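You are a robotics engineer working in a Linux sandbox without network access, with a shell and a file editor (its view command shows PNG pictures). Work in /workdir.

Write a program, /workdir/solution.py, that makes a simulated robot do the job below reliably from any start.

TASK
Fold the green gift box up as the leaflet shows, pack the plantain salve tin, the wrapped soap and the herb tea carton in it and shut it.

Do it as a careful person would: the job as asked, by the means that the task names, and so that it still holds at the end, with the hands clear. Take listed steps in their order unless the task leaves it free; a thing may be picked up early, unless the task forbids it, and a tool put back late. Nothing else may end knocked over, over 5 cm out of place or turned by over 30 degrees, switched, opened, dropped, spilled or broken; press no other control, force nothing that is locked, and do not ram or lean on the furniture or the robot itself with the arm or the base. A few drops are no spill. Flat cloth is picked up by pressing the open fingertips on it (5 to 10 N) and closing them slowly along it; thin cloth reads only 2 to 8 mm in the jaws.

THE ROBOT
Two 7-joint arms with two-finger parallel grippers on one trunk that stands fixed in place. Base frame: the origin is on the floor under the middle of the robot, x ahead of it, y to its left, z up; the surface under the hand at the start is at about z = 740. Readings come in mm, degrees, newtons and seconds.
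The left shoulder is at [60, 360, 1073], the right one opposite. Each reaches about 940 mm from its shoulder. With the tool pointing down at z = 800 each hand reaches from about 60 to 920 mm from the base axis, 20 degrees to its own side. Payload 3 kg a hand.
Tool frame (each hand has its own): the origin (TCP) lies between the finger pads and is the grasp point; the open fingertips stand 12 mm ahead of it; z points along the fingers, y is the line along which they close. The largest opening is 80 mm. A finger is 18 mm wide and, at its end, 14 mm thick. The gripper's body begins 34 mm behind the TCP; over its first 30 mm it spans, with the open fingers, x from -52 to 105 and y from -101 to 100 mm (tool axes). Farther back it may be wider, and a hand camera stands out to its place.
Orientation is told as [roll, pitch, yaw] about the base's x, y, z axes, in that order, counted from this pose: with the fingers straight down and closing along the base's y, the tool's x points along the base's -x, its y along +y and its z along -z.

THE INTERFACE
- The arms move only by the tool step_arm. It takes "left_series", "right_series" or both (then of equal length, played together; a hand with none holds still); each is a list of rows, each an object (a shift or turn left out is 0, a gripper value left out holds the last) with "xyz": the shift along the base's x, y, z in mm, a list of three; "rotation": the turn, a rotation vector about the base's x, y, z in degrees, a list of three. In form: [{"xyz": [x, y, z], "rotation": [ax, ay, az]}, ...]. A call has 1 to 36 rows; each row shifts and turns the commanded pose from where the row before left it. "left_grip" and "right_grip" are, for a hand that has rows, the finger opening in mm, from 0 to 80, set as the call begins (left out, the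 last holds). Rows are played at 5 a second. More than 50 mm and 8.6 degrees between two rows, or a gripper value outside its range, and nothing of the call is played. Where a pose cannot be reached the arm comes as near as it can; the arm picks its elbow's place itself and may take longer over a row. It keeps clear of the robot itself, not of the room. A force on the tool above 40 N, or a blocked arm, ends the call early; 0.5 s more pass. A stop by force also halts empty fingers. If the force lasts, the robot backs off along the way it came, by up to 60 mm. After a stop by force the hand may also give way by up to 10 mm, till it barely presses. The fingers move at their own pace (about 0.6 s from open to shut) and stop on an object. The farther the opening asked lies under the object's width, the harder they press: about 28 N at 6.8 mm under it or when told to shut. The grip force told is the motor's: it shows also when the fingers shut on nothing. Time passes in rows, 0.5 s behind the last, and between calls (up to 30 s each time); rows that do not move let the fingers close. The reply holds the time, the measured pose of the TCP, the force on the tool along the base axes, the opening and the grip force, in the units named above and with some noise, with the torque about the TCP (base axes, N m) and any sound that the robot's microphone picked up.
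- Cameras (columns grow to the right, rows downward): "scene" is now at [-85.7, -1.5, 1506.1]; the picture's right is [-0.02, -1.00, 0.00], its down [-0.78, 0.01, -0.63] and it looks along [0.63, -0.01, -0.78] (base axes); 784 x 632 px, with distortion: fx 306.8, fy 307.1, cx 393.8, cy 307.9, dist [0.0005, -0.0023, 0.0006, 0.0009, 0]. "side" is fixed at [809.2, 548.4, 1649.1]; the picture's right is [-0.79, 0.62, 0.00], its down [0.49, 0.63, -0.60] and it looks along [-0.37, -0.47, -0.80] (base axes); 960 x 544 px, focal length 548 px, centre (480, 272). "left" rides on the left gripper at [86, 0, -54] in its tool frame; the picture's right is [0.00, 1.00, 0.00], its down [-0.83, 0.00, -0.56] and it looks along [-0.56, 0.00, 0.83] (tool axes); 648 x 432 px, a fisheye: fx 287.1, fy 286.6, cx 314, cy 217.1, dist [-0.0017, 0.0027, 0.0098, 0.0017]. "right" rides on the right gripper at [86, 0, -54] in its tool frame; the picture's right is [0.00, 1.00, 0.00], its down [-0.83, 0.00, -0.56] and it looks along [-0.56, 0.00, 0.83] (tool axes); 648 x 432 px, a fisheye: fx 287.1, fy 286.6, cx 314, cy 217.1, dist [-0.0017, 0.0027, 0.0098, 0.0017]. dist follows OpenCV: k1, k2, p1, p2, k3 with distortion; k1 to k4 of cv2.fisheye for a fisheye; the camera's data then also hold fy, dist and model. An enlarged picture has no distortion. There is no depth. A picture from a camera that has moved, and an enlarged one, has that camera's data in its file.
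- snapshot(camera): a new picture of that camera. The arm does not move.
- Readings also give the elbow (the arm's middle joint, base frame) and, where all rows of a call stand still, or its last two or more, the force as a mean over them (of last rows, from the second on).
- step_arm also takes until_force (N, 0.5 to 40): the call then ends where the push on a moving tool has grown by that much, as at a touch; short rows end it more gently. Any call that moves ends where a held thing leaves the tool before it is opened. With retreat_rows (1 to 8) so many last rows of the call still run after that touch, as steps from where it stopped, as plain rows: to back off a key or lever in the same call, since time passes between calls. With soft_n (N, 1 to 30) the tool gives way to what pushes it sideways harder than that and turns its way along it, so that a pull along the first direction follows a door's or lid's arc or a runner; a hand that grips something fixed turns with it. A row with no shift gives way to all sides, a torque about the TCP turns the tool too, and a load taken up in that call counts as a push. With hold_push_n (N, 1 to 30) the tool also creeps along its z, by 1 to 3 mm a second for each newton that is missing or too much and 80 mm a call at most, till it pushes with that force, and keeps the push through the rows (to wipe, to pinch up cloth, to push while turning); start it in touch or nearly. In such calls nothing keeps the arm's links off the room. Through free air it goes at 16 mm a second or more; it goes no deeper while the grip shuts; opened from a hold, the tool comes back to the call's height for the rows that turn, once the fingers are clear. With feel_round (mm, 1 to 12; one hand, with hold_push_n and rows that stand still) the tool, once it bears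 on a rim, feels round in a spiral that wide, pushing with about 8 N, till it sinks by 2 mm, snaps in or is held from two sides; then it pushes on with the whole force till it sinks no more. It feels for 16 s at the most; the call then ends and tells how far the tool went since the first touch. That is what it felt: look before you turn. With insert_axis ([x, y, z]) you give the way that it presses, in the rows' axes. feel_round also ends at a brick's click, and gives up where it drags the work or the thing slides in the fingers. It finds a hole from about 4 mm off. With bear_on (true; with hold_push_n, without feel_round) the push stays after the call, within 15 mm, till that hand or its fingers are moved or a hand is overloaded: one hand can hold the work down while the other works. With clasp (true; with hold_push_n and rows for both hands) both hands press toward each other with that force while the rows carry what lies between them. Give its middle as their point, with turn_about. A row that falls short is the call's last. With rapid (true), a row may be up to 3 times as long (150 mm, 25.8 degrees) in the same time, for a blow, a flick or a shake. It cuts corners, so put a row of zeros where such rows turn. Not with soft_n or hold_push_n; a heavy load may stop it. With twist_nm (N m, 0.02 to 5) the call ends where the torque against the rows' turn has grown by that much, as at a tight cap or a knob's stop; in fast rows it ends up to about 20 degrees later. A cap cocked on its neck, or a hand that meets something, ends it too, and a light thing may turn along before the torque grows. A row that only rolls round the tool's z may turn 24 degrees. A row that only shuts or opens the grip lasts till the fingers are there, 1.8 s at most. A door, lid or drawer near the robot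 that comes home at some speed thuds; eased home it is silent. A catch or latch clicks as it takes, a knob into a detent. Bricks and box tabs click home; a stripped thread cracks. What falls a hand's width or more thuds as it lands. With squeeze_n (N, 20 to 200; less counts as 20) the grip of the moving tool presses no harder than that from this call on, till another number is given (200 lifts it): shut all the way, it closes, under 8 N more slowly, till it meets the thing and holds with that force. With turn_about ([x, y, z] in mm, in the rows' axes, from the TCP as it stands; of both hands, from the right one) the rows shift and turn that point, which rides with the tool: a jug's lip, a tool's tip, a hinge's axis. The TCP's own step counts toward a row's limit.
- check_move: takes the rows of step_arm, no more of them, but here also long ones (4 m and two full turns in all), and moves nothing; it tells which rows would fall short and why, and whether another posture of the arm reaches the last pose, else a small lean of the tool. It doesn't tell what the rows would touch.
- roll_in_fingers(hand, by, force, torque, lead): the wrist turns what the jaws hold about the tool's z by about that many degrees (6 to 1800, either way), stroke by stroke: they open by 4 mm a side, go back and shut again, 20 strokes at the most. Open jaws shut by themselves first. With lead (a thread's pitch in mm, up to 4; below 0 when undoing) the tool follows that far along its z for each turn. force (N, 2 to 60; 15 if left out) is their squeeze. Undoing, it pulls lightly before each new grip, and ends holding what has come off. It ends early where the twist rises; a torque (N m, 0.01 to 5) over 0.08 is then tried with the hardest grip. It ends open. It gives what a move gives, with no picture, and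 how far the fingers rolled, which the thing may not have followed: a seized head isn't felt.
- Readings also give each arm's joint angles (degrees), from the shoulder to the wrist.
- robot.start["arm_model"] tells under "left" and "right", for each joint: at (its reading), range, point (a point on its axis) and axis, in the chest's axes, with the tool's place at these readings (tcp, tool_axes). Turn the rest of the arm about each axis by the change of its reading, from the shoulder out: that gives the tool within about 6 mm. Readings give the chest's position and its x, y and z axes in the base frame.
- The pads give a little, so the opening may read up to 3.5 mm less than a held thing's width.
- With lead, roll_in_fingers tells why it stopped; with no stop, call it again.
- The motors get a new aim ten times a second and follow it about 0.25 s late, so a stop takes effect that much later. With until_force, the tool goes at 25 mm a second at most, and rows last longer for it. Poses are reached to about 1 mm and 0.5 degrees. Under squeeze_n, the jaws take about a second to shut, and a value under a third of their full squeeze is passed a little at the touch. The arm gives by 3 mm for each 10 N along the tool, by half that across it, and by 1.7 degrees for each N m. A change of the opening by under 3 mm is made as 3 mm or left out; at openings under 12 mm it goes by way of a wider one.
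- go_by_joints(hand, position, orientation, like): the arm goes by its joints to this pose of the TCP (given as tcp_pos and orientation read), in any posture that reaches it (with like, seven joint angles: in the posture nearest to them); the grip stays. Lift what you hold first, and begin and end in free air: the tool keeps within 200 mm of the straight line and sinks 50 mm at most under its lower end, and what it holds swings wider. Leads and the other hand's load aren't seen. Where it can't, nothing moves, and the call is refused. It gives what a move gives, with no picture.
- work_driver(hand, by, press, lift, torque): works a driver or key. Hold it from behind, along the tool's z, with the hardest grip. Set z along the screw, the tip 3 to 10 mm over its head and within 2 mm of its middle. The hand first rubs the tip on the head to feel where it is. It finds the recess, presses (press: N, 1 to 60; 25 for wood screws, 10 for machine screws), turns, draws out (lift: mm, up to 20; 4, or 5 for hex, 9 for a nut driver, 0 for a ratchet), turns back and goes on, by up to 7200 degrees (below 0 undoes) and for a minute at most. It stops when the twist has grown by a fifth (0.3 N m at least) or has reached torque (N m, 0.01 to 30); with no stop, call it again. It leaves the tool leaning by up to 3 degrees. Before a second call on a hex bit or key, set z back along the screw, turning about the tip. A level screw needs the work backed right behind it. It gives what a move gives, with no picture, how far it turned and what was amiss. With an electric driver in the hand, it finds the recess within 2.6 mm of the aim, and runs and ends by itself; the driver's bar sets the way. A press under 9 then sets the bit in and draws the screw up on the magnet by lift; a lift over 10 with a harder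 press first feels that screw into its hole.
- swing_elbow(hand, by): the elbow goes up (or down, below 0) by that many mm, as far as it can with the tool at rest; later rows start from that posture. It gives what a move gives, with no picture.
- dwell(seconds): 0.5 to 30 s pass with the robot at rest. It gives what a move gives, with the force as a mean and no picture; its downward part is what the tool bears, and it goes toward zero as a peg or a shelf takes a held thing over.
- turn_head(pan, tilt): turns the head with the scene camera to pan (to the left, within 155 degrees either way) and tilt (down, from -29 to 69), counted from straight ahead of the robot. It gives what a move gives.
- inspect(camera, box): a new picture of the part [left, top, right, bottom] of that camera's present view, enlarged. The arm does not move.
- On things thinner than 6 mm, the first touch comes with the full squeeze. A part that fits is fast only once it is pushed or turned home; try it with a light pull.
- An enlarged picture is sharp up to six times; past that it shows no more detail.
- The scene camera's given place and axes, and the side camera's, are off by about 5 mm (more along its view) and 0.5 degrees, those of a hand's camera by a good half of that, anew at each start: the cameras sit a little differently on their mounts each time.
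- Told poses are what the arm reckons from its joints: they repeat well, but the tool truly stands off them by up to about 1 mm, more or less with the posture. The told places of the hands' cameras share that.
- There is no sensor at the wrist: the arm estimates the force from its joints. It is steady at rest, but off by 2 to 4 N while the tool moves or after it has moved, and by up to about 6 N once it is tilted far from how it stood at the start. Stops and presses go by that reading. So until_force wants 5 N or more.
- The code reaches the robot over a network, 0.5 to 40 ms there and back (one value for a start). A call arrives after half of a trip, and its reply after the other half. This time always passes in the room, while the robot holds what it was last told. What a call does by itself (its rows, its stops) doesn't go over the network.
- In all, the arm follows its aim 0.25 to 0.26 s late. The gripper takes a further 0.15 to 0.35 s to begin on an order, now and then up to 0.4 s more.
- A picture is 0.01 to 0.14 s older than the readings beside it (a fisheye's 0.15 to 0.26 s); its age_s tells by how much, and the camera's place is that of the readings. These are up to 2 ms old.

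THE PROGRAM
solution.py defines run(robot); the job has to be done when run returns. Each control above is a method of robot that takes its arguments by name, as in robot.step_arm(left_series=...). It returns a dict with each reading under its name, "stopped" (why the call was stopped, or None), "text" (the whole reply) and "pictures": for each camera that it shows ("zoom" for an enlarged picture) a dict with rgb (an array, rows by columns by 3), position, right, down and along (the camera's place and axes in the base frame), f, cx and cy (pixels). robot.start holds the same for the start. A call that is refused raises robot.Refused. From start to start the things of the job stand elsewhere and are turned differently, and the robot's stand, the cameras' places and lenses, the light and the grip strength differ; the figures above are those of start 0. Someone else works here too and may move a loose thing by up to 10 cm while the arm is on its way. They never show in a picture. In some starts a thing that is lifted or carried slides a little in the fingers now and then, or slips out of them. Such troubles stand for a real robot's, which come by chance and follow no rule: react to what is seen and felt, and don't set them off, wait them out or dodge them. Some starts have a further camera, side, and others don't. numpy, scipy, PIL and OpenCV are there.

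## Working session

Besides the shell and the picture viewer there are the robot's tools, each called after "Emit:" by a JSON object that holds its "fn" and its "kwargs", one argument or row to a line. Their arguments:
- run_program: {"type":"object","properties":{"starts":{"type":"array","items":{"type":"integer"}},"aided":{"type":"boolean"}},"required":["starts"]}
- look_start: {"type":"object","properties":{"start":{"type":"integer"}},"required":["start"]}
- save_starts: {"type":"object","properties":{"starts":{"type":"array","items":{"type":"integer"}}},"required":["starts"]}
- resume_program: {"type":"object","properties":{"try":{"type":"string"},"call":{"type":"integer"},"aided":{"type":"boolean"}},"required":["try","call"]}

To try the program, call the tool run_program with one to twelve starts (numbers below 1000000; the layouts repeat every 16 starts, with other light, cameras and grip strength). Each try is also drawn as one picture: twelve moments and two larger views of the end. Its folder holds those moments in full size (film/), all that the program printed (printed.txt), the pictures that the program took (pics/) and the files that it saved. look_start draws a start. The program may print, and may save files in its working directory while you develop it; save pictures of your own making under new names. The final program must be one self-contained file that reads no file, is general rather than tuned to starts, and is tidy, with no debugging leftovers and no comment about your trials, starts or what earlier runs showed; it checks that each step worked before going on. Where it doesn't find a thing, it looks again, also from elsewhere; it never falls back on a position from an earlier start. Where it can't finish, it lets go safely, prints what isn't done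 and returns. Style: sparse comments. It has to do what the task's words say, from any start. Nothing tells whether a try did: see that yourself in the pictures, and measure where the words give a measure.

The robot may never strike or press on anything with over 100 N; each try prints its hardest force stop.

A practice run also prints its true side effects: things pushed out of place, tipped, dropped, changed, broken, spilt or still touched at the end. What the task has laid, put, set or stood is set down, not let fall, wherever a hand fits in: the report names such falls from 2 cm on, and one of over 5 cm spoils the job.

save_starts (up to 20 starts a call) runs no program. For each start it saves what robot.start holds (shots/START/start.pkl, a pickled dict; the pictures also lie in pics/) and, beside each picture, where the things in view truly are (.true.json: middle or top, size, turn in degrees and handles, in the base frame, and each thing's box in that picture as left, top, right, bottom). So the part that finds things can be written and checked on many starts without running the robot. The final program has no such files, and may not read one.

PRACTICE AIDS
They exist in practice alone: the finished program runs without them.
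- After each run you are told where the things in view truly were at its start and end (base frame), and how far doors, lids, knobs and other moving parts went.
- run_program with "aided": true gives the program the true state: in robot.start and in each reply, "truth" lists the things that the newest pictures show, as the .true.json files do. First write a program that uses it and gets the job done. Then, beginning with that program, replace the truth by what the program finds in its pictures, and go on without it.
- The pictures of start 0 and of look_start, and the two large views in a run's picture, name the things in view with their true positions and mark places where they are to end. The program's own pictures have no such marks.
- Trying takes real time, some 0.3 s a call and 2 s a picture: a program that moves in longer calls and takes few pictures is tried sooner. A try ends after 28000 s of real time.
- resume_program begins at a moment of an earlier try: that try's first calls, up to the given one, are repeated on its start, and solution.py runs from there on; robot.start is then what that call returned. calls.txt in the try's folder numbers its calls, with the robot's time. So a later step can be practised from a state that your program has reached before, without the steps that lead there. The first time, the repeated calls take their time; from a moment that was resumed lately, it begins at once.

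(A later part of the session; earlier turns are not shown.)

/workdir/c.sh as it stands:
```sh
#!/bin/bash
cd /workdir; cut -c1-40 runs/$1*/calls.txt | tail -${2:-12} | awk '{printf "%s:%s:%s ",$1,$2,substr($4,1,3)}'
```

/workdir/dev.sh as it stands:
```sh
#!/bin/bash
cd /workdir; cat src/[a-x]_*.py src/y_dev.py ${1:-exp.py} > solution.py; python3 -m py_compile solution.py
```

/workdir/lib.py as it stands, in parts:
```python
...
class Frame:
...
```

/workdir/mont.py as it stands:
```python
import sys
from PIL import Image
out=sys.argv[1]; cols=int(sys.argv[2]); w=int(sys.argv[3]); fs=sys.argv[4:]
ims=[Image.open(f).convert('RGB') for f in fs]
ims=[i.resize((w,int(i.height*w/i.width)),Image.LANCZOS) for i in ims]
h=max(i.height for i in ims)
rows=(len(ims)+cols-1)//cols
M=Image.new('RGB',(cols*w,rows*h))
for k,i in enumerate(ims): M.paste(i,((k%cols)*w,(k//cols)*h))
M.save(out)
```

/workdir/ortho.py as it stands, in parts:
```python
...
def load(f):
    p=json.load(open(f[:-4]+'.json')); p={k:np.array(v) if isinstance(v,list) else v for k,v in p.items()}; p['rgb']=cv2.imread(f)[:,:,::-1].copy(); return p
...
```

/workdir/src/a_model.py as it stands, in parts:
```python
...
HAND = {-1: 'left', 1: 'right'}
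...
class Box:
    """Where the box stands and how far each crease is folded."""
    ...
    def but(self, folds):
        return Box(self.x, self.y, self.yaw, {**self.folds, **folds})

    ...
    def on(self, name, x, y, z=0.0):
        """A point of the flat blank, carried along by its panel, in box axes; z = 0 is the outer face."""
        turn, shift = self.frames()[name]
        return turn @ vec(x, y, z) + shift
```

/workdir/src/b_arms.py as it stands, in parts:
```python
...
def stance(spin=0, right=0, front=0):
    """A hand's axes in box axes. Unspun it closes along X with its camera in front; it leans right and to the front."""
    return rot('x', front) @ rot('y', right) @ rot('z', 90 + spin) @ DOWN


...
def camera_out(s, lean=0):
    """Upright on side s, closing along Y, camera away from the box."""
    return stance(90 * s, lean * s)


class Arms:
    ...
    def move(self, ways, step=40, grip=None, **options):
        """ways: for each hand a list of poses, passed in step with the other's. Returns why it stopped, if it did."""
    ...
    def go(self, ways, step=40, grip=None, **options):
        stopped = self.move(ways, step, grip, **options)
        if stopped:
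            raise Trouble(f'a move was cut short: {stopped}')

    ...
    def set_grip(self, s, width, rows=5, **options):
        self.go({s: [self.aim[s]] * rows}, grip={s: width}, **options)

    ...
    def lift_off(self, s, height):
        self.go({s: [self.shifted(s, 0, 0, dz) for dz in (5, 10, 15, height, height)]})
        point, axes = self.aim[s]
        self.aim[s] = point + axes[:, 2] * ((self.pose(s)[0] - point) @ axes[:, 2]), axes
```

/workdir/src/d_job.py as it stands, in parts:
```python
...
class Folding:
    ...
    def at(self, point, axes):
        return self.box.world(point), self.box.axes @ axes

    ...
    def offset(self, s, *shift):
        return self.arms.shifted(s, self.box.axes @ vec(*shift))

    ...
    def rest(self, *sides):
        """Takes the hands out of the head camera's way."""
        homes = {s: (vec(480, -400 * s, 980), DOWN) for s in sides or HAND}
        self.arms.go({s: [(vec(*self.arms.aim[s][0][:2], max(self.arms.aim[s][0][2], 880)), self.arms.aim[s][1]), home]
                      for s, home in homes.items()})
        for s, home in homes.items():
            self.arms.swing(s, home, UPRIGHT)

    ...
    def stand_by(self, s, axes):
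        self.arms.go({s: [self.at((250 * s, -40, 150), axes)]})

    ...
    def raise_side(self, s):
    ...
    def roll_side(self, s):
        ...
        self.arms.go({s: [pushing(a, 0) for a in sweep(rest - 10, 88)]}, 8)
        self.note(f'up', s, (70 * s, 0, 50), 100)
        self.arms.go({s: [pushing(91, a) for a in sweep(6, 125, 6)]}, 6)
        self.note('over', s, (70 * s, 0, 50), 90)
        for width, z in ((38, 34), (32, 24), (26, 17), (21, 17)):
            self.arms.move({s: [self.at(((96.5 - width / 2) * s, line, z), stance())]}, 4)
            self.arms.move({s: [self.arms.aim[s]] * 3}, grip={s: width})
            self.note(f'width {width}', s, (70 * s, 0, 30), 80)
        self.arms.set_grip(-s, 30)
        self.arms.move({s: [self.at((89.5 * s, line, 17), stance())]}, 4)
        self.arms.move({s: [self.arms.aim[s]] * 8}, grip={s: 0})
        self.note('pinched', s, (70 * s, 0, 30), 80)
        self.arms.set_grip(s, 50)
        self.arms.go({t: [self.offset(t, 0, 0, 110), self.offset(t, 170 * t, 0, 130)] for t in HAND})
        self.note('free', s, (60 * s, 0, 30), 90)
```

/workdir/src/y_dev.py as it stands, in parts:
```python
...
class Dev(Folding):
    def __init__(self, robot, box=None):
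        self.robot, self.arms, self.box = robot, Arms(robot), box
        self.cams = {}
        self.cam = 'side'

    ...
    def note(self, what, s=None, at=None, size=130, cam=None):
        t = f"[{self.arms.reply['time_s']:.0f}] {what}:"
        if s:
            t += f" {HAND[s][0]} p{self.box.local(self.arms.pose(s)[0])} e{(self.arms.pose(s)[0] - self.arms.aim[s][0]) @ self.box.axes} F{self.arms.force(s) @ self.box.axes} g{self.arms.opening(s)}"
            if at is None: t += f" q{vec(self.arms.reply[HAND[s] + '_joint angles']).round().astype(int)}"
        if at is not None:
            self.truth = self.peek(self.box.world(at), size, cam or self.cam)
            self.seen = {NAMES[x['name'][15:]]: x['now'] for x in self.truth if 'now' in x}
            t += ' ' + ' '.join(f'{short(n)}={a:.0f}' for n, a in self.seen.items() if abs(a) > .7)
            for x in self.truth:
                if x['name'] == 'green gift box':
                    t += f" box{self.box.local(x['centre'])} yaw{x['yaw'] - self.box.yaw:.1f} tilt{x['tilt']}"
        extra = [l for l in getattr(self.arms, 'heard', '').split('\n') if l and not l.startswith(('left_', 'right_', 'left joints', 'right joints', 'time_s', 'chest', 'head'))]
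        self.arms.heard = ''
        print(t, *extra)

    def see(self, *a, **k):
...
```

Emit:
{"fn": "resume_program", "kwargs": {
  "try": "032_start15",
  "call": 175,
  "aided": true
}}

```text
start 15: the program ran to its end; ended at 365 s after 32 calls; force stops 0; side effects: gift front is still touched; picture: runs/035_start15/film.png
truly, at the start (base frame, mm): green gift box middle [611.0, -10.0, 741.0], turned -89.0 degrees; plantain salve tin middle [721.0, 208.0, 749.0], turned -94.0 degrees; green gift box inside top [615.0, -10.0, 743.0], turned -89.0 degrees; wrapped soap middle [591.0, 286.0, 749.0], turned 25.0 degrees; herb tea carton middle [736.0, -393.0, 749.0], turned -177.0 degrees; green gift box right front ear middle [534.0, -125.0, 741.0], turned to -0.0 degrees (shut 90.0, open 0.0); green gift box right wall top middle [614.0, -164.0, 741.0], turned to 0.0 degrees (shut 90.0, open 0.0); green gift box right outer wall middle [613.0, -132.0, 741.0], turned to -0.0 degrees (shut 90.0, open 0.0); green gift box right inner wall middle [615.0, -195.0, 741.0], turned to 0.0 degrees (shut 90.0, open 0.0); green gift box front wall middle [530.0, -12.0, 741.0], turned to -0.0 degrees (shut 90.0, open 0.0); green gift box left inner wall middle [607.0, 175.0, 741.0], turned to 0.0 degrees (shut 90.0, open 0.0); green gift box left front ear middle [529.0, 101.0, 741.0], turned to -0.0 degrees (shut 90.0, open 0.0); green gift box right back ear middle [693.0, -122.0, 741.0], turned to 0.0 degrees (shut 90.0, open 0.0); green gift box left wall top middle [608.0, 143.0, 741.0], turned to 0.0 degrees (shut 90.0, open 0.0); green gift box left outer wall middle [608.0, 112.0, 741.0], turned to -0.0 degrees (shut 90.0, open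 0.0); green gift box back wall middle [692.0, -9.0, 741.0], turned to -0.0 degrees (shut 90.0, open 0.0)
truly, at the end (base frame, mm): green gift box middle [557.0, -11.0, 742.0], turned -94.0 degrees; plantain salve tin middle [721.0, 208.0, 749.0], turned -94.0 degrees; green gift box inside top [561.0, -11.0, 743.0], turned -94.0 degrees; wrapped soap middle [591.0, 286.0, 749.0], turned 25.0 degrees; herb tea carton middle [736.0, -393.0, 749.0], turned -177.0 degrees; green gift box right inner wall middle [551.0, -97.0, 773.0], turned to 108.4 degrees (shut 90.0, open 0.0); green gift box right outer wall middle [551.0, -104.0, 770.0], turned to 89.8 degrees (shut 90.0, open 0.0); green gift box right wall top middle [551.0, -101.0, 800.0], turned to 69.7 degrees (shut 90.0, open 0.0); green gift box right front ear middle [522.0, -99.0, 769.0], turned to 89.5 degrees (shut 90.0, open 0.0); green gift box left front ear middle [533.0, 84.0, 769.0], turned to 80.9 degrees (shut 90.0, open 0.0); green gift box right back ear middle [584.0, -103.0, 771.0], turned to 89.5 degrees (shut 90.0, open 0.0); green gift box front wall middle [504.0, -8.0, 770.0], turned to 89.8 degrees (shut 90.0, open 0.0); green gift box left outer wall middle [564.0, 111.0, 742.0], turned to 0.2 degrees (shut 90.0, open 0.0); green gift box left back ear middle [596.0, 81.0, 771.0], turned to 78.3 degrees (shut 90.0, open 0.0); green gift box right lid wing middle [614.0, -117.0, 849.0], turned to 1.3 degrees (shut 90.0, open 0.0); green gift box back wall middle [612.0, -14.0, 770.0], turned to 83.7 degrees (shut 90.0, open 0.0)
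truly, parts that move: green gift box right front ear turns from 90 (shut) to 0 (open) degrees: -0 at the start, -0 to 89.8 on the way, 89.5 at the end; green gift box right wall top turns from 90 (shut) to 0 (open) degrees: 0 at the start, 0 to 90 on the way, 69.7 at the end; green gift box right outer wall turns from 90 (shut) to 0 (open) degrees: -0 at the start, -0 to 90.3 on the way, 89.8 at the end; green gift box right inner wall turns from 90 (shut) to 0 (open) degrees: 0 at the start, 0 to 109.1 on the way, 108.4 at the end; green gift box front wall turns from 90 (shut) to 0 (open) degrees: -0 at the start, -0 to 89.9 on the way, 89.8 at the end; green gift box left inner wall turns from 90 (shut) to 0 (open) degrees: 0 at the start, 0 to 0 on the way, 0 at the end; green gift box left front ear turns from 90 (shut) to 0 (open) degrees: -0 at the start, -0 to 80.9 on the way, 80.9 at the end; green gift box right back ear turns from 90 (shut) to 0 (open) degrees: 0 at the start, 0 to 89.8 on the way, 89.5 at the end
[344] start: r p[86.5 -9.  27.6] e[0. 0. 0.] F[-0.3  0.4  0.9] g18.9 innerR=74 outerR=89 topR=90 feR=89 feL=81 beR=89 front=90 beL=78 wingR=1 back=84 box[0.6 0.7 1. ] yaw-0.4 tilt0
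[344] L: l p[-58.7 -52.   32.7] e[0. 0. 0.] F[ 0.1 -0.7  1.6] g3.0 q[ 16  30  17 131   9  15 -72]
[347] z15: r p[84.8 -7.3 20. ] e[-0.2  1.7  5. ] F[ 2.8 -0.  11.2] g19.6 innerR=82 outerR=90 feR=90 topR=83 beR=90 feL=81 front=90 beL=78 back=84 wingR=1 box[0.6 0.7 1. ] yaw-0.4 tilt0
[348] z12: r p[85.  -7.2 19.1] e[0.  1.8 7.1] F[ 3.4 -1.6 16.2] g20.0 innerR=82 outerR=90 feR=90 topR=83 beR=90 feL=81 front=90 beL=78 back=84 wingR=1 box[0.6 0.7 1. ] yaw-0.4 tilt0
[350] w19: r p[84.9 -7.3 16.6] e[-0.6  1.7  4.6] F[ 2.5 -0.1 10.2] g20.4 innerR=84 outerR=90 feR=90 topR=82 beR=90 feL=81 front=90 beL=78 back=84 wingR=1 box[0.6 0.7 1. ] yaw-0.4 tilt0
[352] w15: r p[88.9 -7.3 15.7] e[0. 0. 0.] F[ 3.6  0.  -0.2] g9.2 outerR=90 innerR=109 feR=90 topR=71 beR=90 feL=81 front=90 beL=78 wingR=1 back=84 box[-1.4  0.6  2. ] yaw-0.4 tilt0 stopped in row 5 (right hand): the held thing left the tool; the commanded pose is now the measured one
[354] w10.5: r p[88.8 -7.5 15.8] e[-0.9  1.5  3.8] F[3.1 0.5 7.3] g11.8 outerR=90 innerR=109 feR=90 topR=70 beR=90 feL=81 front=90 beL=78 wingR=1 back=84 box[-0.4  0.7  2. ] yaw-0.4 tilt0
[358] wait: r p[88.8 -7.6 15.8] e[-0.9  1.4  3.8] F[3.  0.6 7.2] g11.8 outerR=90 innerR=109 feR=90 topR=70 beR=90 feL=81 front=90 beL=78 wingR=1 back=84 box[-0.4  0.7  2. ] yaw-0.4 tilt0
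[360] w14: r p[89.7 -7.5 16.1] e[-0.   1.5  4.1] F[-0.3 -0.3 -1.4] g14.1 outerR=90 innerR=109 feR=90 topR=70 beR=90 feL=81 front=90 beL=78 wingR=1 back=84 box[0.6 0.7 2. ] yaw-0.4 tilt0
[362] w20: r p[89.7 -7.5 16. ] e[-0.   1.5  4. ] F[-0.2 -0.6 -1.2] g20.0 outerR=90 innerR=109 feR=90 topR=70 beR=90 feL=81 front=90 beL=78 wingR=1 back=84 box[0.6 0.7 2. ] yaw-0.4 tilt0
[364] w40: r p[89.7 -7.5 16.1] e[-0.   1.5  4.1] F[-0.4 -0.7 -1.4] g40.0 outerR=90 innerR=108 feR=90 topR=70 beR=90 feL=81 front=90 beL=78 wingR=1 back=84 box[0.6 0.7 2. ] yaw-0.4 tilt0
[365] up: r p[87.9 -9.1 31.9] e[-1.8 -0.1 -0.1] F[-0.1 -0.3 -2.6] g40.0 innerR=108 outerR=90 topR=70 feR=90 feL=81 beR=90 front=90 beL=78 wingR=1 back=84 box[0.6 0.7 2. ] yaw-0.4 tilt0
```

```bash
cd /workdir && cat ortho.py; cat keep/005_zoom.json; python3 - <<'E'
import json
t=json.load(open('/workdir/shots/15/pics/000_scene.true.json'))
for x in (t if isinstance(t,list) else t.get('things',t)):
    print(x)
E
```

```text
import cv2,json,glob,numpy as np
from lib import *
def load(f):
    p=json.load(open(f[:-4]+'.json')); p={k:np.array(v) if isinstance(v,list) else v for k,v in p.items()}; p['rgb']=cv2.imread(f)[:,:,::-1].copy(); return p
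if __name__=='__main__':
    F=Frame(611,-10,-88.8); S=5
    xs=np.arange(-10,225,1/S); ys=np.arange(270,-120,-1/S)
    X,Y=np.meshgrid(xs,ys); P=np.stack([X,Y,X*0+3],-1)@F.R.T+F.o
    out=np.zeros(X.shape+(3,),np.uint8)
    for f in sorted(glob.glob('keep/00*_zoom.png')):
        p=load(f); d=P-p['position']; z=d@p['along']; u=(p['cx']+p['f']*(d@p['right'])/z).astype('f4'); v=(p['cy']+p['f']*(d@p['down'])/z).astype('f4')
        H,W=p['rgb'].shape[:2]; ok=(u>2)&(v>2)&(u<W-3)&(v<H-3); print(f,p['f'],W,H)
        out[ok]=cv2.remap(p['rgb'],u,v,cv2.INTER_CUBIC)[ok]
    out=np.clip(out*1.5,0,255).astype('u1')
    for x in range(0,230,10):
        cv2.line(out,((x+10)*S,0),((x+10)*S,5000),(255,255,255) if x%50==0 else (120,120,160),1); cv2.putText(out,str(x),((x+10)*S+2,12),0,.4,(255,255,255))
    for y in range(-110,270,10):
        cv2.line(out,(0,(270-y)*S),(5000,(270-y)*S),(255,255,255) if y%50==0 else (120,120,160),1); cv2.putText(out,str(y),(2,(270-y)*S-2),0,.4,(255,255,255))
    cv2.imwrite('v/o.png',out[:,:,::-1])
{"position": [625.0, -9.2, 1008.8], "right": [0.001, 1.0, -0.0019], "down": [0.9115, -0.0001, 0.4114], "along": [0.4114, -0.0022, -0.9115], "f": 582.1, "cx": -0.2, "cy": 586.3, "age_s": 0.215}{'name': 'green gift box', 'centre': [611.0, -10.0, 741.0], 'size': [186.0, 105.0, 3.0], 'yaw': -89.0, 'tilt': 0, 'foot_top_z': [740.0, 743.0], 'box': [347, 304, 414, 334]}
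{'name': 'plantain salve tin', 'centre': [721.0, 208.0, 749.0], 'size': [53.0, 53.0, 18.0], 'yaw': -94.0, 'tilt': 0, 'foot_top_z': [740.0, 758.0], 'box': [299, 285, 317, 300]}
{'name': 'green gift box inside', 'top': [615.0, -10.0, 743.0], 'size': [142.0, 78.0], 'yaw': -89.0}
{'name': 'wrapped soap', 'centre': [591.0, 286.0, 749.0], 'size': [70.0, 44.0, 18.0], 'yaw': 25.0, 'tilt': 0, 'foot_top_z': [740.0, 758.0], 'box': [264, 314, 287, 339]}
{'name': 'herb tea carton', 'centre': [736.0, -393.0, 749.0], 'size': [76.0, 42.0, 19.0], 'yaw': -177.0, 'tilt': 0, 'foot_top_z': [740.0, 759.0], 'box': [488, 273, 510, 294]}
{'name': 'green gift box right front ear', 'centre': [534.0, -125.0, 741.0], 'handles': [[538.0, -142.0, 741.0]], 'moves': 'turns', 'axis': [-1.0, -0.02, 0.0], 'pivot': [531.0, -102.0, 741.0], 'now': -0.0, 'shut_open': [90.0, 0.0], 'box': [413, 330, 432, 347]}
{'name': 'green gift box right wall top', 'centre': [614.0, -164.0, 741.0], 'moves': 'turns', 'axis': [-1.0, -0.02, 0.0], 'pivot': [614.0, -161.0, 741.0], 'now': 0.0, 'shut_open': [90.0, 0.0], 'box': [429, 304, 436, 329]}
{'name': 'green gift box right outer wall', 'centre': [613.0, -132.0, 741.0], 'moves': 'turns', 'axis': [-1.0, -0.02, 0.0], 'pivot': [613.0, -104.0, 741.0], 'now': -0.0, 'shut_open': [90.0, 0.0], 'box': [410, 303, 434, 331]}
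{'name': 'green gift box right inner wall', 'centre': [615.0, -195.0, 741.0], 'handles': [[615.0, -216.0, 741.0]], 'moves': 'turns', 'axis': [-1.0, -0.02, 0.0], 'pivot': [614.0, -167.0, 741.0], 'now': 0.0, 'shut_open': [90.0, 0.0], 'box': [431, 303, 455, 329]}
{'name': 'green gift box front wall', 'centre': [530.0, -12.0, 741.0], 'moves': 'turns', 'axis': [-0.02, 1.0, 0.0], 'pivot': [558.0, -11.0, 741.0], 'now': -0.0, 'shut_open': [90.0, 0.0], 'box': [348, 330, 415, 351]}
{'name': 'green gift box left inner wall', 'centre': [607.0, 175.0, 741.0], 'handles': [[607.0, 195.0, 741.0]], 'moves': 'turns', 'axis': [1.0, 0.02, 0.0], 'pivot': [608.0, 147.0, 741.0], 'now': 0.0, 'shut_open': [90.0, 0.0], 'box': [304, 309, 327, 335]}
{'name': 'green gift box left front ear', 'centre': [529.0, 101.0, 741.0], 'handles': [[533.0, 119.0, 741.0]], 'moves': 'turns', 'axis': [1.0, 0.02, 0.0], 'pivot': [527.0, 78.0, 741.0], 'now': -0.0, 'shut_open': [90.0, 0.0], 'box': [331, 334, 349, 350]}
{'name': 'green gift box right back ear', 'centre': [693.0, -122.0, 741.0], 'handles': [[689.0, -139.0, 741.0]], 'moves': 'turns', 'axis': [-1.0, -0.02, 0.0], 'pivot': [694.0, -99.0, 741.0], 'now': 0.0, 'shut_open': [90.0, 0.0], 'box': [407, 291, 424, 304]}
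{'name': 'green gift box left wall top', 'centre': [608.0, 143.0, 741.0], 'moves': 'turns', 'axis': [1.0, 0.02, 0.0], 'pivot': [608.0, 140.0, 741.0], 'now': 0.0, 'shut_open': [90.0, 0.0], 'box': [324, 309, 328, 334]}
{'name': 'green gift box left outer wall', 'centre': [608.0, 112.0, 741.0], 'moves': 'turns', 'axis': [1.0, 0.02, 0.0], 'pivot': [609.0, 83.0, 741.0], 'now': -0.0, 'shut_open': [90.0, 0.0], 'box': [327, 306, 348, 336]}
{'name': 'green gift box back wall', 'centre': [692.0, -9.0, 741.0], 'moves': 'turns', 'axis': [0.02, -1.0, 0.0], 'pivot': [663.0, -9.0, 741.0], 'now': -0.0, 'shut_open': [90.0, 0.0], 'box': [349, 290, 409, 307]}
```

```bash
cd /workdir && cat > /tmp/o.py <<'E'
import sys; sys.path.insert(0,'/workdir')
from ortho import *
F=Frame(611,-10,-88.8); S=12
xs=-np.arange(76,222,1/S); ys=np.arange(-8,-58,-1/S)
X,Y=np.meshgrid(xs,ys); P=np.stack([X,Y,X*0+3],-1)@F.R.T+F.o
p=load('keep/005_zoom.png'); d=P-p['position']; z=d@p['along']; u=(p['cx']+p['f']*(d@p['right'])/z).astype('f4'); v=(p['cy']+p['f']*(d@p['down'])/z).astype('f4')
out=np.clip(cv2.remap(p['rgb'],u,v,cv2.INTER_CUBIC)*1.3,0,255).astype('u1')
for x in range(80,222,5):
    cv2.line(out,((x-76)*S,14),((x-76)*S,60),(255,255,255),1);cv2.line(out,((x-76)*S,215),((x-76)*S,225),(255,255,255),1); cv2.line(out,((x-76)*S,570),((x-76)*S,600),(255,255,255),1); cv2.putText(out,str(x),((x-76)*S-8,12),0,.4,(255,255,255))
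cv2.imwrite('v/o.png',out[:,:,::-1])
E
python3 /tmp/o.py
```

```text
(no output)
```

View /workdir/v/o.png

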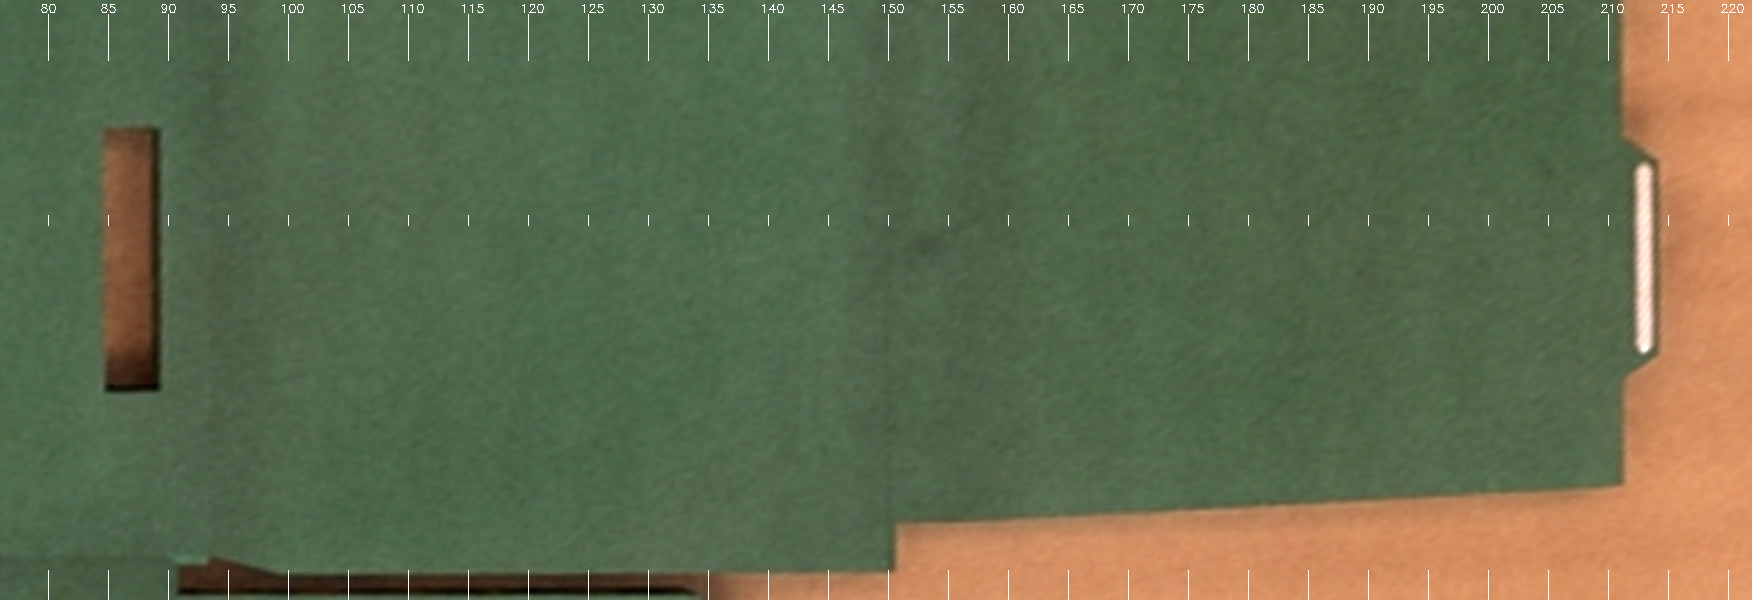

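```bash
cd /workdir && ./c.sh 035 4; cat >> src/y_dev.py <<'E'

    def rod(self, what, s, cam=None):
        self.note(what, s, (80 * s, 0, 30), 60, cam or HAND[s])
        f = {n: self.seen.get((n, s), np.nan) for n in ('outer', 'top', 'inner')}
        print('      ', *f.values(), 'rod', self.box.but({(n, s): a for n, a in f.items()}).on(('inner', s), 212.8 * s, 0, 1.5)[::2].round(2), 'ff', self.arms.reply[HAND[s] + '_finger_force'])
E
sed -i "s/t += ' ' + ' '.join(f'{short(n)}={a:.0f}' for n, a in self.seen.items() if abs(a) > .7)/t += ' ' + ' '.join(f'{short(n)}={a:.0f}' for n, a in self.seen.items() if abs(a - self.last.get(n, 0)) > 1.2); self.last.update({n: a for n, a in self.seen.items() if abs(a - self.last.get(n, 0)) > 1.2})/; s/self.cams = {}/self.cams = {}; self.last = {}/" src/y_dev.py
cat > exp.py <<'E'

def run(robot):
    j=Dev(robot,Box(557,-11,-94)); A=j.arms; j.cam='scene'
    s=1
    def n(w): j.rod(w, s)
    n('start')
    A.move({s:[j.at((89.5,-9,16.5),stance())]*3},4); n('z16')
    A.move({s:[A.aim[s]]*7},2,grip={s:0}); n('shut')
    A.move({s:[A.aim[s]]*10},hold_push_n=28,bear_on=True); n('push')
    A.move({s:[A.aim[s]]*10},hold_push_n=28,bear_on=True,grip={s:14}); n('push open')
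    A.move({s:[A.aim[s]]*10},hold_push_n=28,bear_on=True,grip={s:0}); n('push shut')
    A.move({s:[A.aim[s]]*10},hold_push_n=28,bear_on=True,grip={s:30}); n('push open')
    A.lift_off(s,25); n('up')
E
./dev.sh
```

```text
204:363.7:ins 205:365.1:ste 206:365.1:sna 207:365.1:ins 
```

Emit:
{"fn": "resume_program", "kwargs": {
  "try": "035_start15",
  "call": 205,
  "aided": true
}}

```text
start 15: the program ran to its end; ended at 383 s after 23 calls; force stops 0; side effects: gift front is still touched; picture: runs/036_start15/film.png
truly, at the start (base frame, mm): green gift box middle [611.0, -10.0, 741.0], turned -89.0 degrees; plantain salve tin middle [721.0, 208.0, 749.0], turned -94.0 degrees; green gift box inside top [615.0, -10.0, 743.0], turned -89.0 degrees; wrapped soap middle [591.0, 286.0, 749.0], turned 25.0 degrees; herb tea carton middle [736.0, -393.0, 749.0], turned -177.0 degrees; green gift box right front ear middle [534.0, -125.0, 741.0], turned to -0.0 degrees (shut 90.0, open 0.0); green gift box right wall top middle [614.0, -164.0, 741.0], turned to 0.0 degrees (shut 90.0, open 0.0); green gift box right outer wall middle [613.0, -132.0, 741.0], turned to -0.0 degrees (shut 90.0, open 0.0); green gift box right inner wall middle [615.0, -195.0, 741.0], turned to 0.0 degrees (shut 90.0, open 0.0); green gift box front wall middle [530.0, -12.0, 741.0], turned to -0.0 degrees (shut 90.0, open 0.0); green gift box left inner wall middle [607.0, 175.0, 741.0], turned to 0.0 degrees (shut 90.0, open 0.0); green gift box left front ear middle [529.0, 101.0, 741.0], turned to -0.0 degrees (shut 90.0, open 0.0); green gift box right back ear middle [693.0, -122.0, 741.0], turned to 0.0 degrees (shut 90.0, open 0.0); green gift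 box left wall top middle [608.0, 143.0, 741.0], turned to 0.0 degrees (shut 90.0, open 0.0); green gift box left outer wall middle [608.0, 112.0, 741.0], turned to -0.0 degrees (shut 90.0, open 0.0); green gift box back wall middle [692.0, -9.0, 741.0], turned to -0.0 degrees (shut 90.0, open 0.0)
truly, at the end (base frame, mm): green gift box middle [557.0, -11.0, 742.0], turned -94.0 degrees; plantain salve tin middle [721.0, 208.0, 749.0], turned -94.0 degrees; green gift box inside top [561.0, -11.0, 743.0], turned -94.0 degrees; wrapped soap middle [591.0, 286.0, 749.0], turned 25.0 degrees; herb tea carton middle [736.0, -393.0, 749.0], turned -177.0 degrees; green gift box right inner wall middle [551.0, -97.0, 771.0], turned to 89.0 degrees (shut 90.0, open 0.0); green gift box right outer wall middle [551.0, -104.0, 770.0], turned to 89.5 degrees (shut 90.0, open 0.0); green gift box right front ear middle [522.0, -99.0, 769.0], turned to 89.4 degrees (shut 90.0, open 0.0); green gift box right wall top middle [551.0, -101.0, 799.0], turned to 90.2 degrees (shut 90.0, open 0.0); green gift box right back ear middle [582.0, -103.0, 769.0], turned to 89.4 degrees (shut 90.0, open 0.0); green gift box left front ear middle [533.0, 84.0, 769.0], turned to 80.9 degrees (shut 90.0, open 0.0); green gift box front wall middle [504.0, -8.0, 770.0], turned to 89.7 degrees (shut 90.0, open 0.0); green gift box left outer wall middle [565.0, 111.0, 742.0], turned to 0.2 degrees (shut 90.0, open 0.0); green gift box left back ear middle [594.0, 82.0, 769.0], turned to 78.3 degrees (shut 90.0, open 0.0); green gift box right lid wing middle [606.0, -117.0, 850.0], turned to 1.3 degrees (shut 90.0, open 0.0); green gift box back wall middle [610.0, -14.0, 770.0], turned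 to 88.0 degrees (shut 90.0, open 0.0)
truly, parts that move: green gift box right front ear turns from 90 (shut) to 0 (open) degrees: -0 at the start, -0 to 90.1 on the way, 89.4 at the end; green gift box right wall top turns from 90 (shut) to 0 (open) degrees: 0 at the start, 0 to 91.2 on the way, 90.2 at the end; green gift box right outer wall turns from 90 (shut) to 0 (open) degrees: -0 at the start, -0 to 90.5 on the way, 89.5 at the end; green gift box right inner wall turns from 90 (shut) to 0 (open) degrees: 0 at the start, 0 to 110.8 on the way, 89 at the end; green gift box front wall turns from 90 (shut) to 0 (open) degrees: -0 at the start, -0 to 89.9 on the way, 89.7 at the end; green gift box left inner wall turns from 90 (shut) to 0 (open) degrees: 0 at the start, 0 to 0 on the way, 0 at the end; green gift box left front ear turns from 90 (shut) to 0 (open) degrees: -0 at the start, -0 to 80.9 on the way, 80.9 at the end; green gift box right back ear turns from 90 (shut) to 0 (open) degrees: 0 at the start, 0 to 90.2 on the way, 89.4 at the end
[365] start: r p[87.7 -9.2 31.8] e[0. 0. 0.] F[-0.1 -0.3 -2.6] g40.0 innerR=108 outerR=90 topR=70 feR=90 feL=81 beR=90 front=90 beL=78 wingR=1 back=84 box[0. 0. 2.] yaw0.0 tilt0
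       89.8 69.7 108.4 rod [84.9  5.2] ff 0.0
[367] z16: r p[89.5 -8.9 17. ] e[0.  0.1 0.5] F[-0.1 -1.1 -0.2] g40.0  box[0. 0. 2.] yaw0.0 tilt0
       89.8 69.7 108.3 rod [84.8  5.3] ff 0.0
[370] shut: r p[89.7 -9.  16.9] e[0.2 0.  0.4] F[ 1.1 -0.7 -0.5] g9.2 innerR=111 box[0. 0. 2.] yaw0.0 tilt0
       90.0 69.2 110.8 rod [86.8  5.2] ff 22.7
[372] push: r p[89.3 -8.2 15. ] e[-0.2  0.8 -1.5] F[ 7.2 -7.7 27.3] g9.2 innerR=100 topR=80 back=87 box[-1.  -0.1  2. ] yaw1.0 tilt0 heard: click, click
       90.4 79.8 100.5 rod [86.7  4. ] ff 23.4
[375] push open: r p[87.6 -8.  13.6] e[-1.9  1.  -2.9] F[ 3.6 -7.2 26.6] g14.4 innerR=90 topR=90 box[-1.  -0.1  2. ] yaw1.0 tilt0
       90.5 90.3 89.8 rod [86.4  2.7] ff 0.1
[378] push shut: r p[89.  -7.3 13.4] e[-0.5  1.7 -3.1] F[ 4.8 -5.6 24.1] g9.6 back=88 box[-1.  -0.1  2. ] yaw1.0 tilt0
       90.4 91.2 89.3 rod [86.8  2.6] ff 23.0
[381] push open: r p[88.  -6.9 13.5] e[-1.5  2.1 -3. ] F[ 5.7 -5.8 27.9] g30.3  box[-1.  -0.1  2. ] yaw1.0 tilt0
       90.5 91.2 89.2 rod [86.7  2.6] ff 0.0
[383] up: r p[89.7 -8.7 24.8] e[0.2 0.3 0. ] F[-1.7 -1.3 -2.1] g30.3  box[0. 0. 2.] yaw0.0 tilt0
       89.5 90.2 89.0 rod [85.5  2.9] ff 0.1
```

```bash
cd /workdir; ./c.sh 036 4; python3 - <<'E'
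p='src/d_job.py'; t=open(p).read()
a=t.index("        self.arms.set_grip(-s, 30)\n        self.arms.move({s: [self.at((89.5")
t=t[:a]+'''        self.arms.set_grip(-s, 30)
        self.arms.move({s: [self.at((89.5 * s, line, 17), stance())]}, 4)
        self.arms.move({s: [self.arms.aim[s]] * 7}, grip={s: 0})
        self.rod('pinched', s, 'scene')
        for width in (0, 14, 30):
            self.arms.move({s: [self.arms.aim[s]] * 9}, grip={s: width}, hold_push_n=28, bear_on=True)
            self.rod('pressed', s, 'scene')
        self.arms.lift_off(s, 25)
        self.arms.go({t: [self.offset(t, 0, 0, 100), self.offset(t, 170 * t, 0, 130)] for t in HAND})
        self.rod('free', s, 'scene')
'''
open(p,'w').write(t)
E
cat > exp.py <<'E'

def run(robot):
    j=Dev(robot,Box(557,-11,-94)); A=j.arms; j.cam='scene'
    A.set_grip(-1,30)
    A.go({t: [j.offset(t, 0, 0, 110), j.offset(t, 170 * t, 0, 130)] for t in HAND})
    j.rest(); j.see()
    j.stand_by(1,camera_out(1))
    j.raise_side(-1); j.rest(); j.see()
    j.stand_by(1,camera_out(1))
    j.roll_side(-1)
    j.rest(); j.see()
E
./dev.sh
```

```text
225:381.1:ins 226:382.6:ste 227:382.7:sna 228:382.7:ins 
```

Emit:
{"fn": "resume_program", "kwargs": {
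  "try": "036_start15",
  "call": 226,
  "aided": true
}}

```text
start 15: the program ran to its end; ended at 489 s after 71 calls; force stops 1, the hardest at 40 N; side effects: none; picture: runs/037_start15/film.png
truly, at the start (base frame, mm): green gift box middle [611.0, -10.0, 741.0], turned -89.0 degrees; plantain salve tin middle [721.0, 208.0, 749.0], turned -94.0 degrees; green gift box inside top [615.0, -10.0, 743.0], turned -89.0 degrees; wrapped soap middle [591.0, 286.0, 749.0], turned 25.0 degrees; herb tea carton middle [736.0, -393.0, 749.0], turned -177.0 degrees; green gift box right front ear middle [534.0, -125.0, 741.0], turned to -0.0 degrees (shut 90.0, open 0.0); green gift box right wall top middle [614.0, -164.0, 741.0], turned to 0.0 degrees (shut 90.0, open 0.0); green gift box right outer wall middle [613.0, -132.0, 741.0], turned to -0.0 degrees (shut 90.0, open 0.0); green gift box right inner wall middle [615.0, -195.0, 741.0], turned to 0.0 degrees (shut 90.0, open 0.0); green gift box front wall middle [530.0, -12.0, 741.0], turned to -0.0 degrees (shut 90.0, open 0.0); green gift box left inner wall middle [607.0, 175.0, 741.0], turned to 0.0 degrees (shut 90.0, open 0.0); green gift box left front ear middle [529.0, 101.0, 741.0], turned to -0.0 degrees (shut 90.0, open 0.0); green gift box right back ear middle [693.0, -122.0, 741.0], turned to 0.0 degrees (shut 90.0, open 0.0); green gift box left wall top middle [608.0, 143.0, 741.0], turned to 0.0 degrees (shut 90.0, open 0.0); green gift box left outer wall middle [608.0, 112.0, 741.0], turned to -0.0 degrees (shut 90.0, open 0.0); green gift box back wall middle [692.0, -9.0, 741.0], turned to -0.0 degrees (shut 90.0, open 0.0)
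truly, at the end (base frame, mm): green gift box middle [558.0, -11.0, 741.0], turned -93.0 degrees; plantain salve tin middle [721.0, 208.0, 749.0], turned -94.0 degrees; green gift box inside top [562.0, -12.0, 743.0], turned -93.0 degrees; wrapped soap middle [591.0, 286.0, 749.0], turned 25.0 degrees; herb tea carton middle [736.0, -393.0, 749.0], turned -177.0 degrees; green gift box right lid wing middle [606.0, -117.0, 850.0], turned to 1.3 degrees (shut 90.0, open 0.0); green gift box right wall top middle [553.0, -102.0, 799.0], turned to 90.2 degrees (shut 90.0, open 0.0); green gift box left lid wing middle [617.0, 88.0, 850.0], turned to 0.1 degrees (shut 90.0, open 0.0); green gift box right outer wall middle [553.0, -105.0, 770.0], turned to 89.5 degrees (shut 90.0, open 0.0); green gift box right front ear middle [524.0, -100.0, 768.0], turned to 89.5 degrees (shut 90.0, open 0.0); green gift box right inner wall middle [553.0, -98.0, 771.0], turned to 89.1 degrees (shut 90.0, open 0.0); green gift box left wall top middle [563.0, 79.0, 799.0], turned to 90.4 degrees (shut 90.0, open 0.0); green gift box right back ear middle [583.0, -103.0, 769.0], turned to 89.4 degrees (shut 90.0, open 0.0); green gift box left front ear middle [533.0, 80.0, 768.0], turned to 89.5 degrees (shut 90.0, open 0.0); green gift box left outer wall middle [563.0, 82.0, 770.0], turned to 89.5 degrees (shut 90.0, open 0.0); green gift box left inner wall middle [563.0, 75.0, 770.0], turned to 89.6 degrees (shut 90.0, open 0.0)
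truly, parts that move: green gift box right front ear turns from 90 (shut) to 0 (open) degrees: -0 at the start, -0 to 90.1 on the way, 89.5 at the end; green gift box right wall top turns from 90 (shut) to 0 (open) degrees: 0 at the start, 0 to 91.2 on the way, 90.2 at the end; green gift box right outer wall turns from 90 (shut) to 0 (open) degrees: -0 at the start, -0 to 90.5 on the way, 89.5 at the end; green gift box right inner wall turns from 90 (shut) to 0 (open) degrees: 0 at the start, 0 to 110.8 on the way, 89.1 at the end; green gift box front wall turns from 90 (shut) to 0 (open) degrees: -0 at the start, -0 to 90.3 on the way, 90.3 at the end; green gift box left inner wall turns from 90 (shut) to 0 (open) degrees: 0 at the start, 0 to 106.5 on the way, 89.6 at the end; green gift box left front ear turns from 90 (shut) to 0 (open) degrees: -0 at the start, -0 to 90 on the way, 89.5 at the end; green gift box right back ear turns from 90 (shut) to 0 (open) degrees: 0 at the start, 0 to 90.2 on the way, 89.4 at the end
[-0.7 -1.8  1. ] yaw0.5 tilt0
  see Box(554.8,-10.2,-93.1) front~90 back~89 lid~-2 feL=86 outerL=49 feR=89 beR=89 outerR=90 topR=90 innerR=89 res 0.7
[447] grip front: r p[ 59.1 -52.3  34. ] e[-0.9  0.3  0.5] F[-0.5  0.7 -0.4] g3.0 q[ 18  27  14 134  16  12 -71]
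[448] holding: r p[ 59.  -52.   33.8] e[-1.   0.4  5.3] F[ 1.3 -2.5 11.2] g3.0 innerL=1 topL=1 outerL=49 wingR=1 box[-0.3  1.2  1. ] yaw0.1 tilt0
[453] up: l p[-138.    -9.8  105.6] e[ 0.3 -0.8  0.4] F[-0.5 -0.4  0.9] g49.6 innerL=4 topL=4 outerL=84 box[-0.3  1.2  1. ] yaw0.1 tilt0
[458] over: l p[-82.3  -9.4  41.1] e[ 0.5 -0.4  0.9] F[ 1.6 -0.   3.3] g50.0 topL=100 innerL=23 outerL=90 beL=90 box[-0.3  1.2  1. ] yaw0.1 tilt0
[460] width 38: l p[-76.3  -9.6  34.1] e[ 1.2 -0.6  0.1] F[2.1 0.  2. ] g38.5 innerL=32 box[-0.3  1.2  1. ] yaw0.1 tilt0
[463] width 32: l p[-79.7  -9.1  24.6] e[ 0.8 -0.1  0.6] F[ 1.6 -0.   1.8] g32.2 innerL=48 box[-0.3  1.2  1. ] yaw0.1 tilt0
[465] width 26: l p[-82.4  -9.6  17.6] e[ 1.1 -0.6  0.6] F[1.3 0.5 0.9] g26.6 innerL=60 box[-0.3  1.2  1. ] yaw0.1 tilt0
[468] width 21: l p[-85.   -9.5  17.4] e[ 1.  -0.5  0.4] F[3.  0.1 2.4] g22.6 innerL=71 outerL=89 topL=92 box[-1.3  1.2  1. ] yaw0.1 tilt0
[474] pinched: l p[-89.2  -8.7  17.8] e[0.3 0.3 0.8] F[-0.8  1.3  2.3] g9.2 innerL=106 topL=74 box[0.6 2.3 2. ] yaw0.1 tilt0
       89.9 73.7 106.5 rod [-86.8   4.8] ff 22.9
[475] pressed: l p[-88.3  -8.2  14.6] e[0. 0. 0.] F[-0.4 -0.9  2.7] g9.2 innerL=98 topL=82 box[1.6 2.3 2. ] yaw0.1 tilt0 heard: click, click stops so far: 1, the hardest at 40 N stopped in row 4 (left hand): the force on the tool passed its limit at 40 N (the readings are from after the stop); the commanded pose is now the measured one
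       90.0 82.1 98.4 rod [-86.8   3.8] ff 23.2
[478] pressed: l p[-86.7  -6.5  14.1] e[ 1.7  1.7 -0.5] F[-2.1 -8.2 28.5] g14.4 innerL=90 outerL=90 topL=90 box[1.6 3.3 1. ] yaw0.1 tilt0 stops so far: 1, the hardest at 40 N
       90.4 90.2 90.3 rod [-86.8   2.7] ff 0.1
[480] pressed: l p[-86.5  -6.4  14.1] e[ 1.8  1.8 -0.5] F[-1.8 -8.2 28.8] g30.3  box[1.6 3.3 1. ] yaw0.1 tilt0 stops so far: 1, the hardest at 40 N
       90.4 90.2 90.3 rod [-86.8   2.7] ff 0.0
[484] free: l p[-258.5   -7.7  157.1] e[-0.1  0.4  1.3] F[ 0.9 -0.1  0.3] g30.3  box[0.6 3.3 1. ] yaw0.1 tilt0 stops so far: 1, the hardest at 40 N
       89.5 90.4 89.6 rod [-86.3   2.8] ff 0.0
  see Box(557.9,-11.5,-93.1) front~91 back~89 feL=90 outerL=90 topL=90 innerL=90 feR=90 beR=89 outerR=90 topR=90 innerR=89 res 0.6
```

```bash
cd /workdir && ./c.sh 037 8; python3 mont.py v/a.png 2 700 $(ls runs/037*/pics/*zoom.png | tail -2); cat chk.py
```

```text
290:482.0:ste 291:484.2:ste 292:484.2:ins 293:487.7:ste 294:488.4:go_ 295:489.4:go_ 296:489.4:ins 297:489.4:ins import sys; sys.path.insert(0,'/workdir/src')
from a_model import *
from scipy.spatial import cKDTree
np.set_printoptions(precision=1,suppress=True,linewidth=200)
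R0=np.diag([-1.,1.,-1.]); RB=rot('z',90)@R0
def hboxes(g):
    h=g/2
    B={'body':((-18,18),(-101,101),(-100,-34)),'hub':((-31,31),(-45,45),(-100,-60)),'link':((-40,40),(-40,40),(-260,-105)),
       'cam':((76,113),(-21,21),(-85,-47)),'stalk':((31,80),(-8,8),(-105,-75)),'black':((-52,-29),(-21,21),(-82,-40))}
    for s in(-1,1):
        B['tip%d'%s]=((-9,9),tuple(sorted((s*h,s*(h+14.5)))),(-6,12))
        B['mid%d'%s]=((-9,9),tuple(sorted((s*h,s*(h+20)))),(-20,-12))
        B['root%d'%s]=((-10,10),tuple(sorted((s*h,s*(h+26.5)))),(-34,-24))
    return B
def surf(b,d=4):
    ax=[np.linspace(lo,hi,int((hi-lo)/d)+2) for lo,hi in b]
    G=np.stack(np.meshgrid(*ax,indexing='ij'),-1); m=np.ones(G.shape[:3],bool); m[1:-1,1:-1,1:-1]=0
    return G[m]
def hpts(tip,R,g): return {k:(surf(b)-[0,0,12])@R.T+tip for k,b in hboxes(g).items()}
def pdist(P,poly):
    a=np.array(poly,float); b=np.roll(a,-1,0); d=b-a; r=P[:,None,:2]-a
    t=np.clip((r*d).sum(-1)/((d*d).sum(-1)+1e-9),0,1); e=np.linalg.norm(r-t[...,None]*d,axis=-1).min(1)
    c=((a[:,1]>P[:,None,1])!=(b[:,1]>P[:,None,1]))&(r[...,0]<d[:,0]*r[...,1]/(d[:,1]+1e-12))
    e[c.sum(1)%2==1]=0
    return np.hypot(e,np.maximum(0,abs(P[:,2]-1.5)-1.5))
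def clear(tip,R,g,folds,lim=8,skip=('tip',)):
    fr=Box(0,0,0).but(folds).frames(); out={}
    for k,P in hpts(np.array(tip,float),R,g).items():
        if P[:,2].min()<lim: out[k,'table']=round(P[:,2].min())
        if k.startswith(skip): continue
        for n,(_,_,_,poly) in PANELS.items():
            T,t=fr[n]; d=pdist((P-t)@T,poly).min()
            if d<lim: out[k,n]=round(d)
    return ' '.join(f'{a}/{b if isinstance(b,str) else b[0]+str(b[1])}:{v}' for (a,b),v in out.items())
def hh(a,b):
    A=hpts(np.array(a[0],float),*a[1:]);B=hpts(np.array(b[0],float),*b[1:])
    return min((round(cKDTree(P).query(Q)[0].min()),k,l) for k,P in A.items() for l,Q in B.items())
def side(s,lean): return rot('y',s*lean)@rot('z',-90*s)@RB
```

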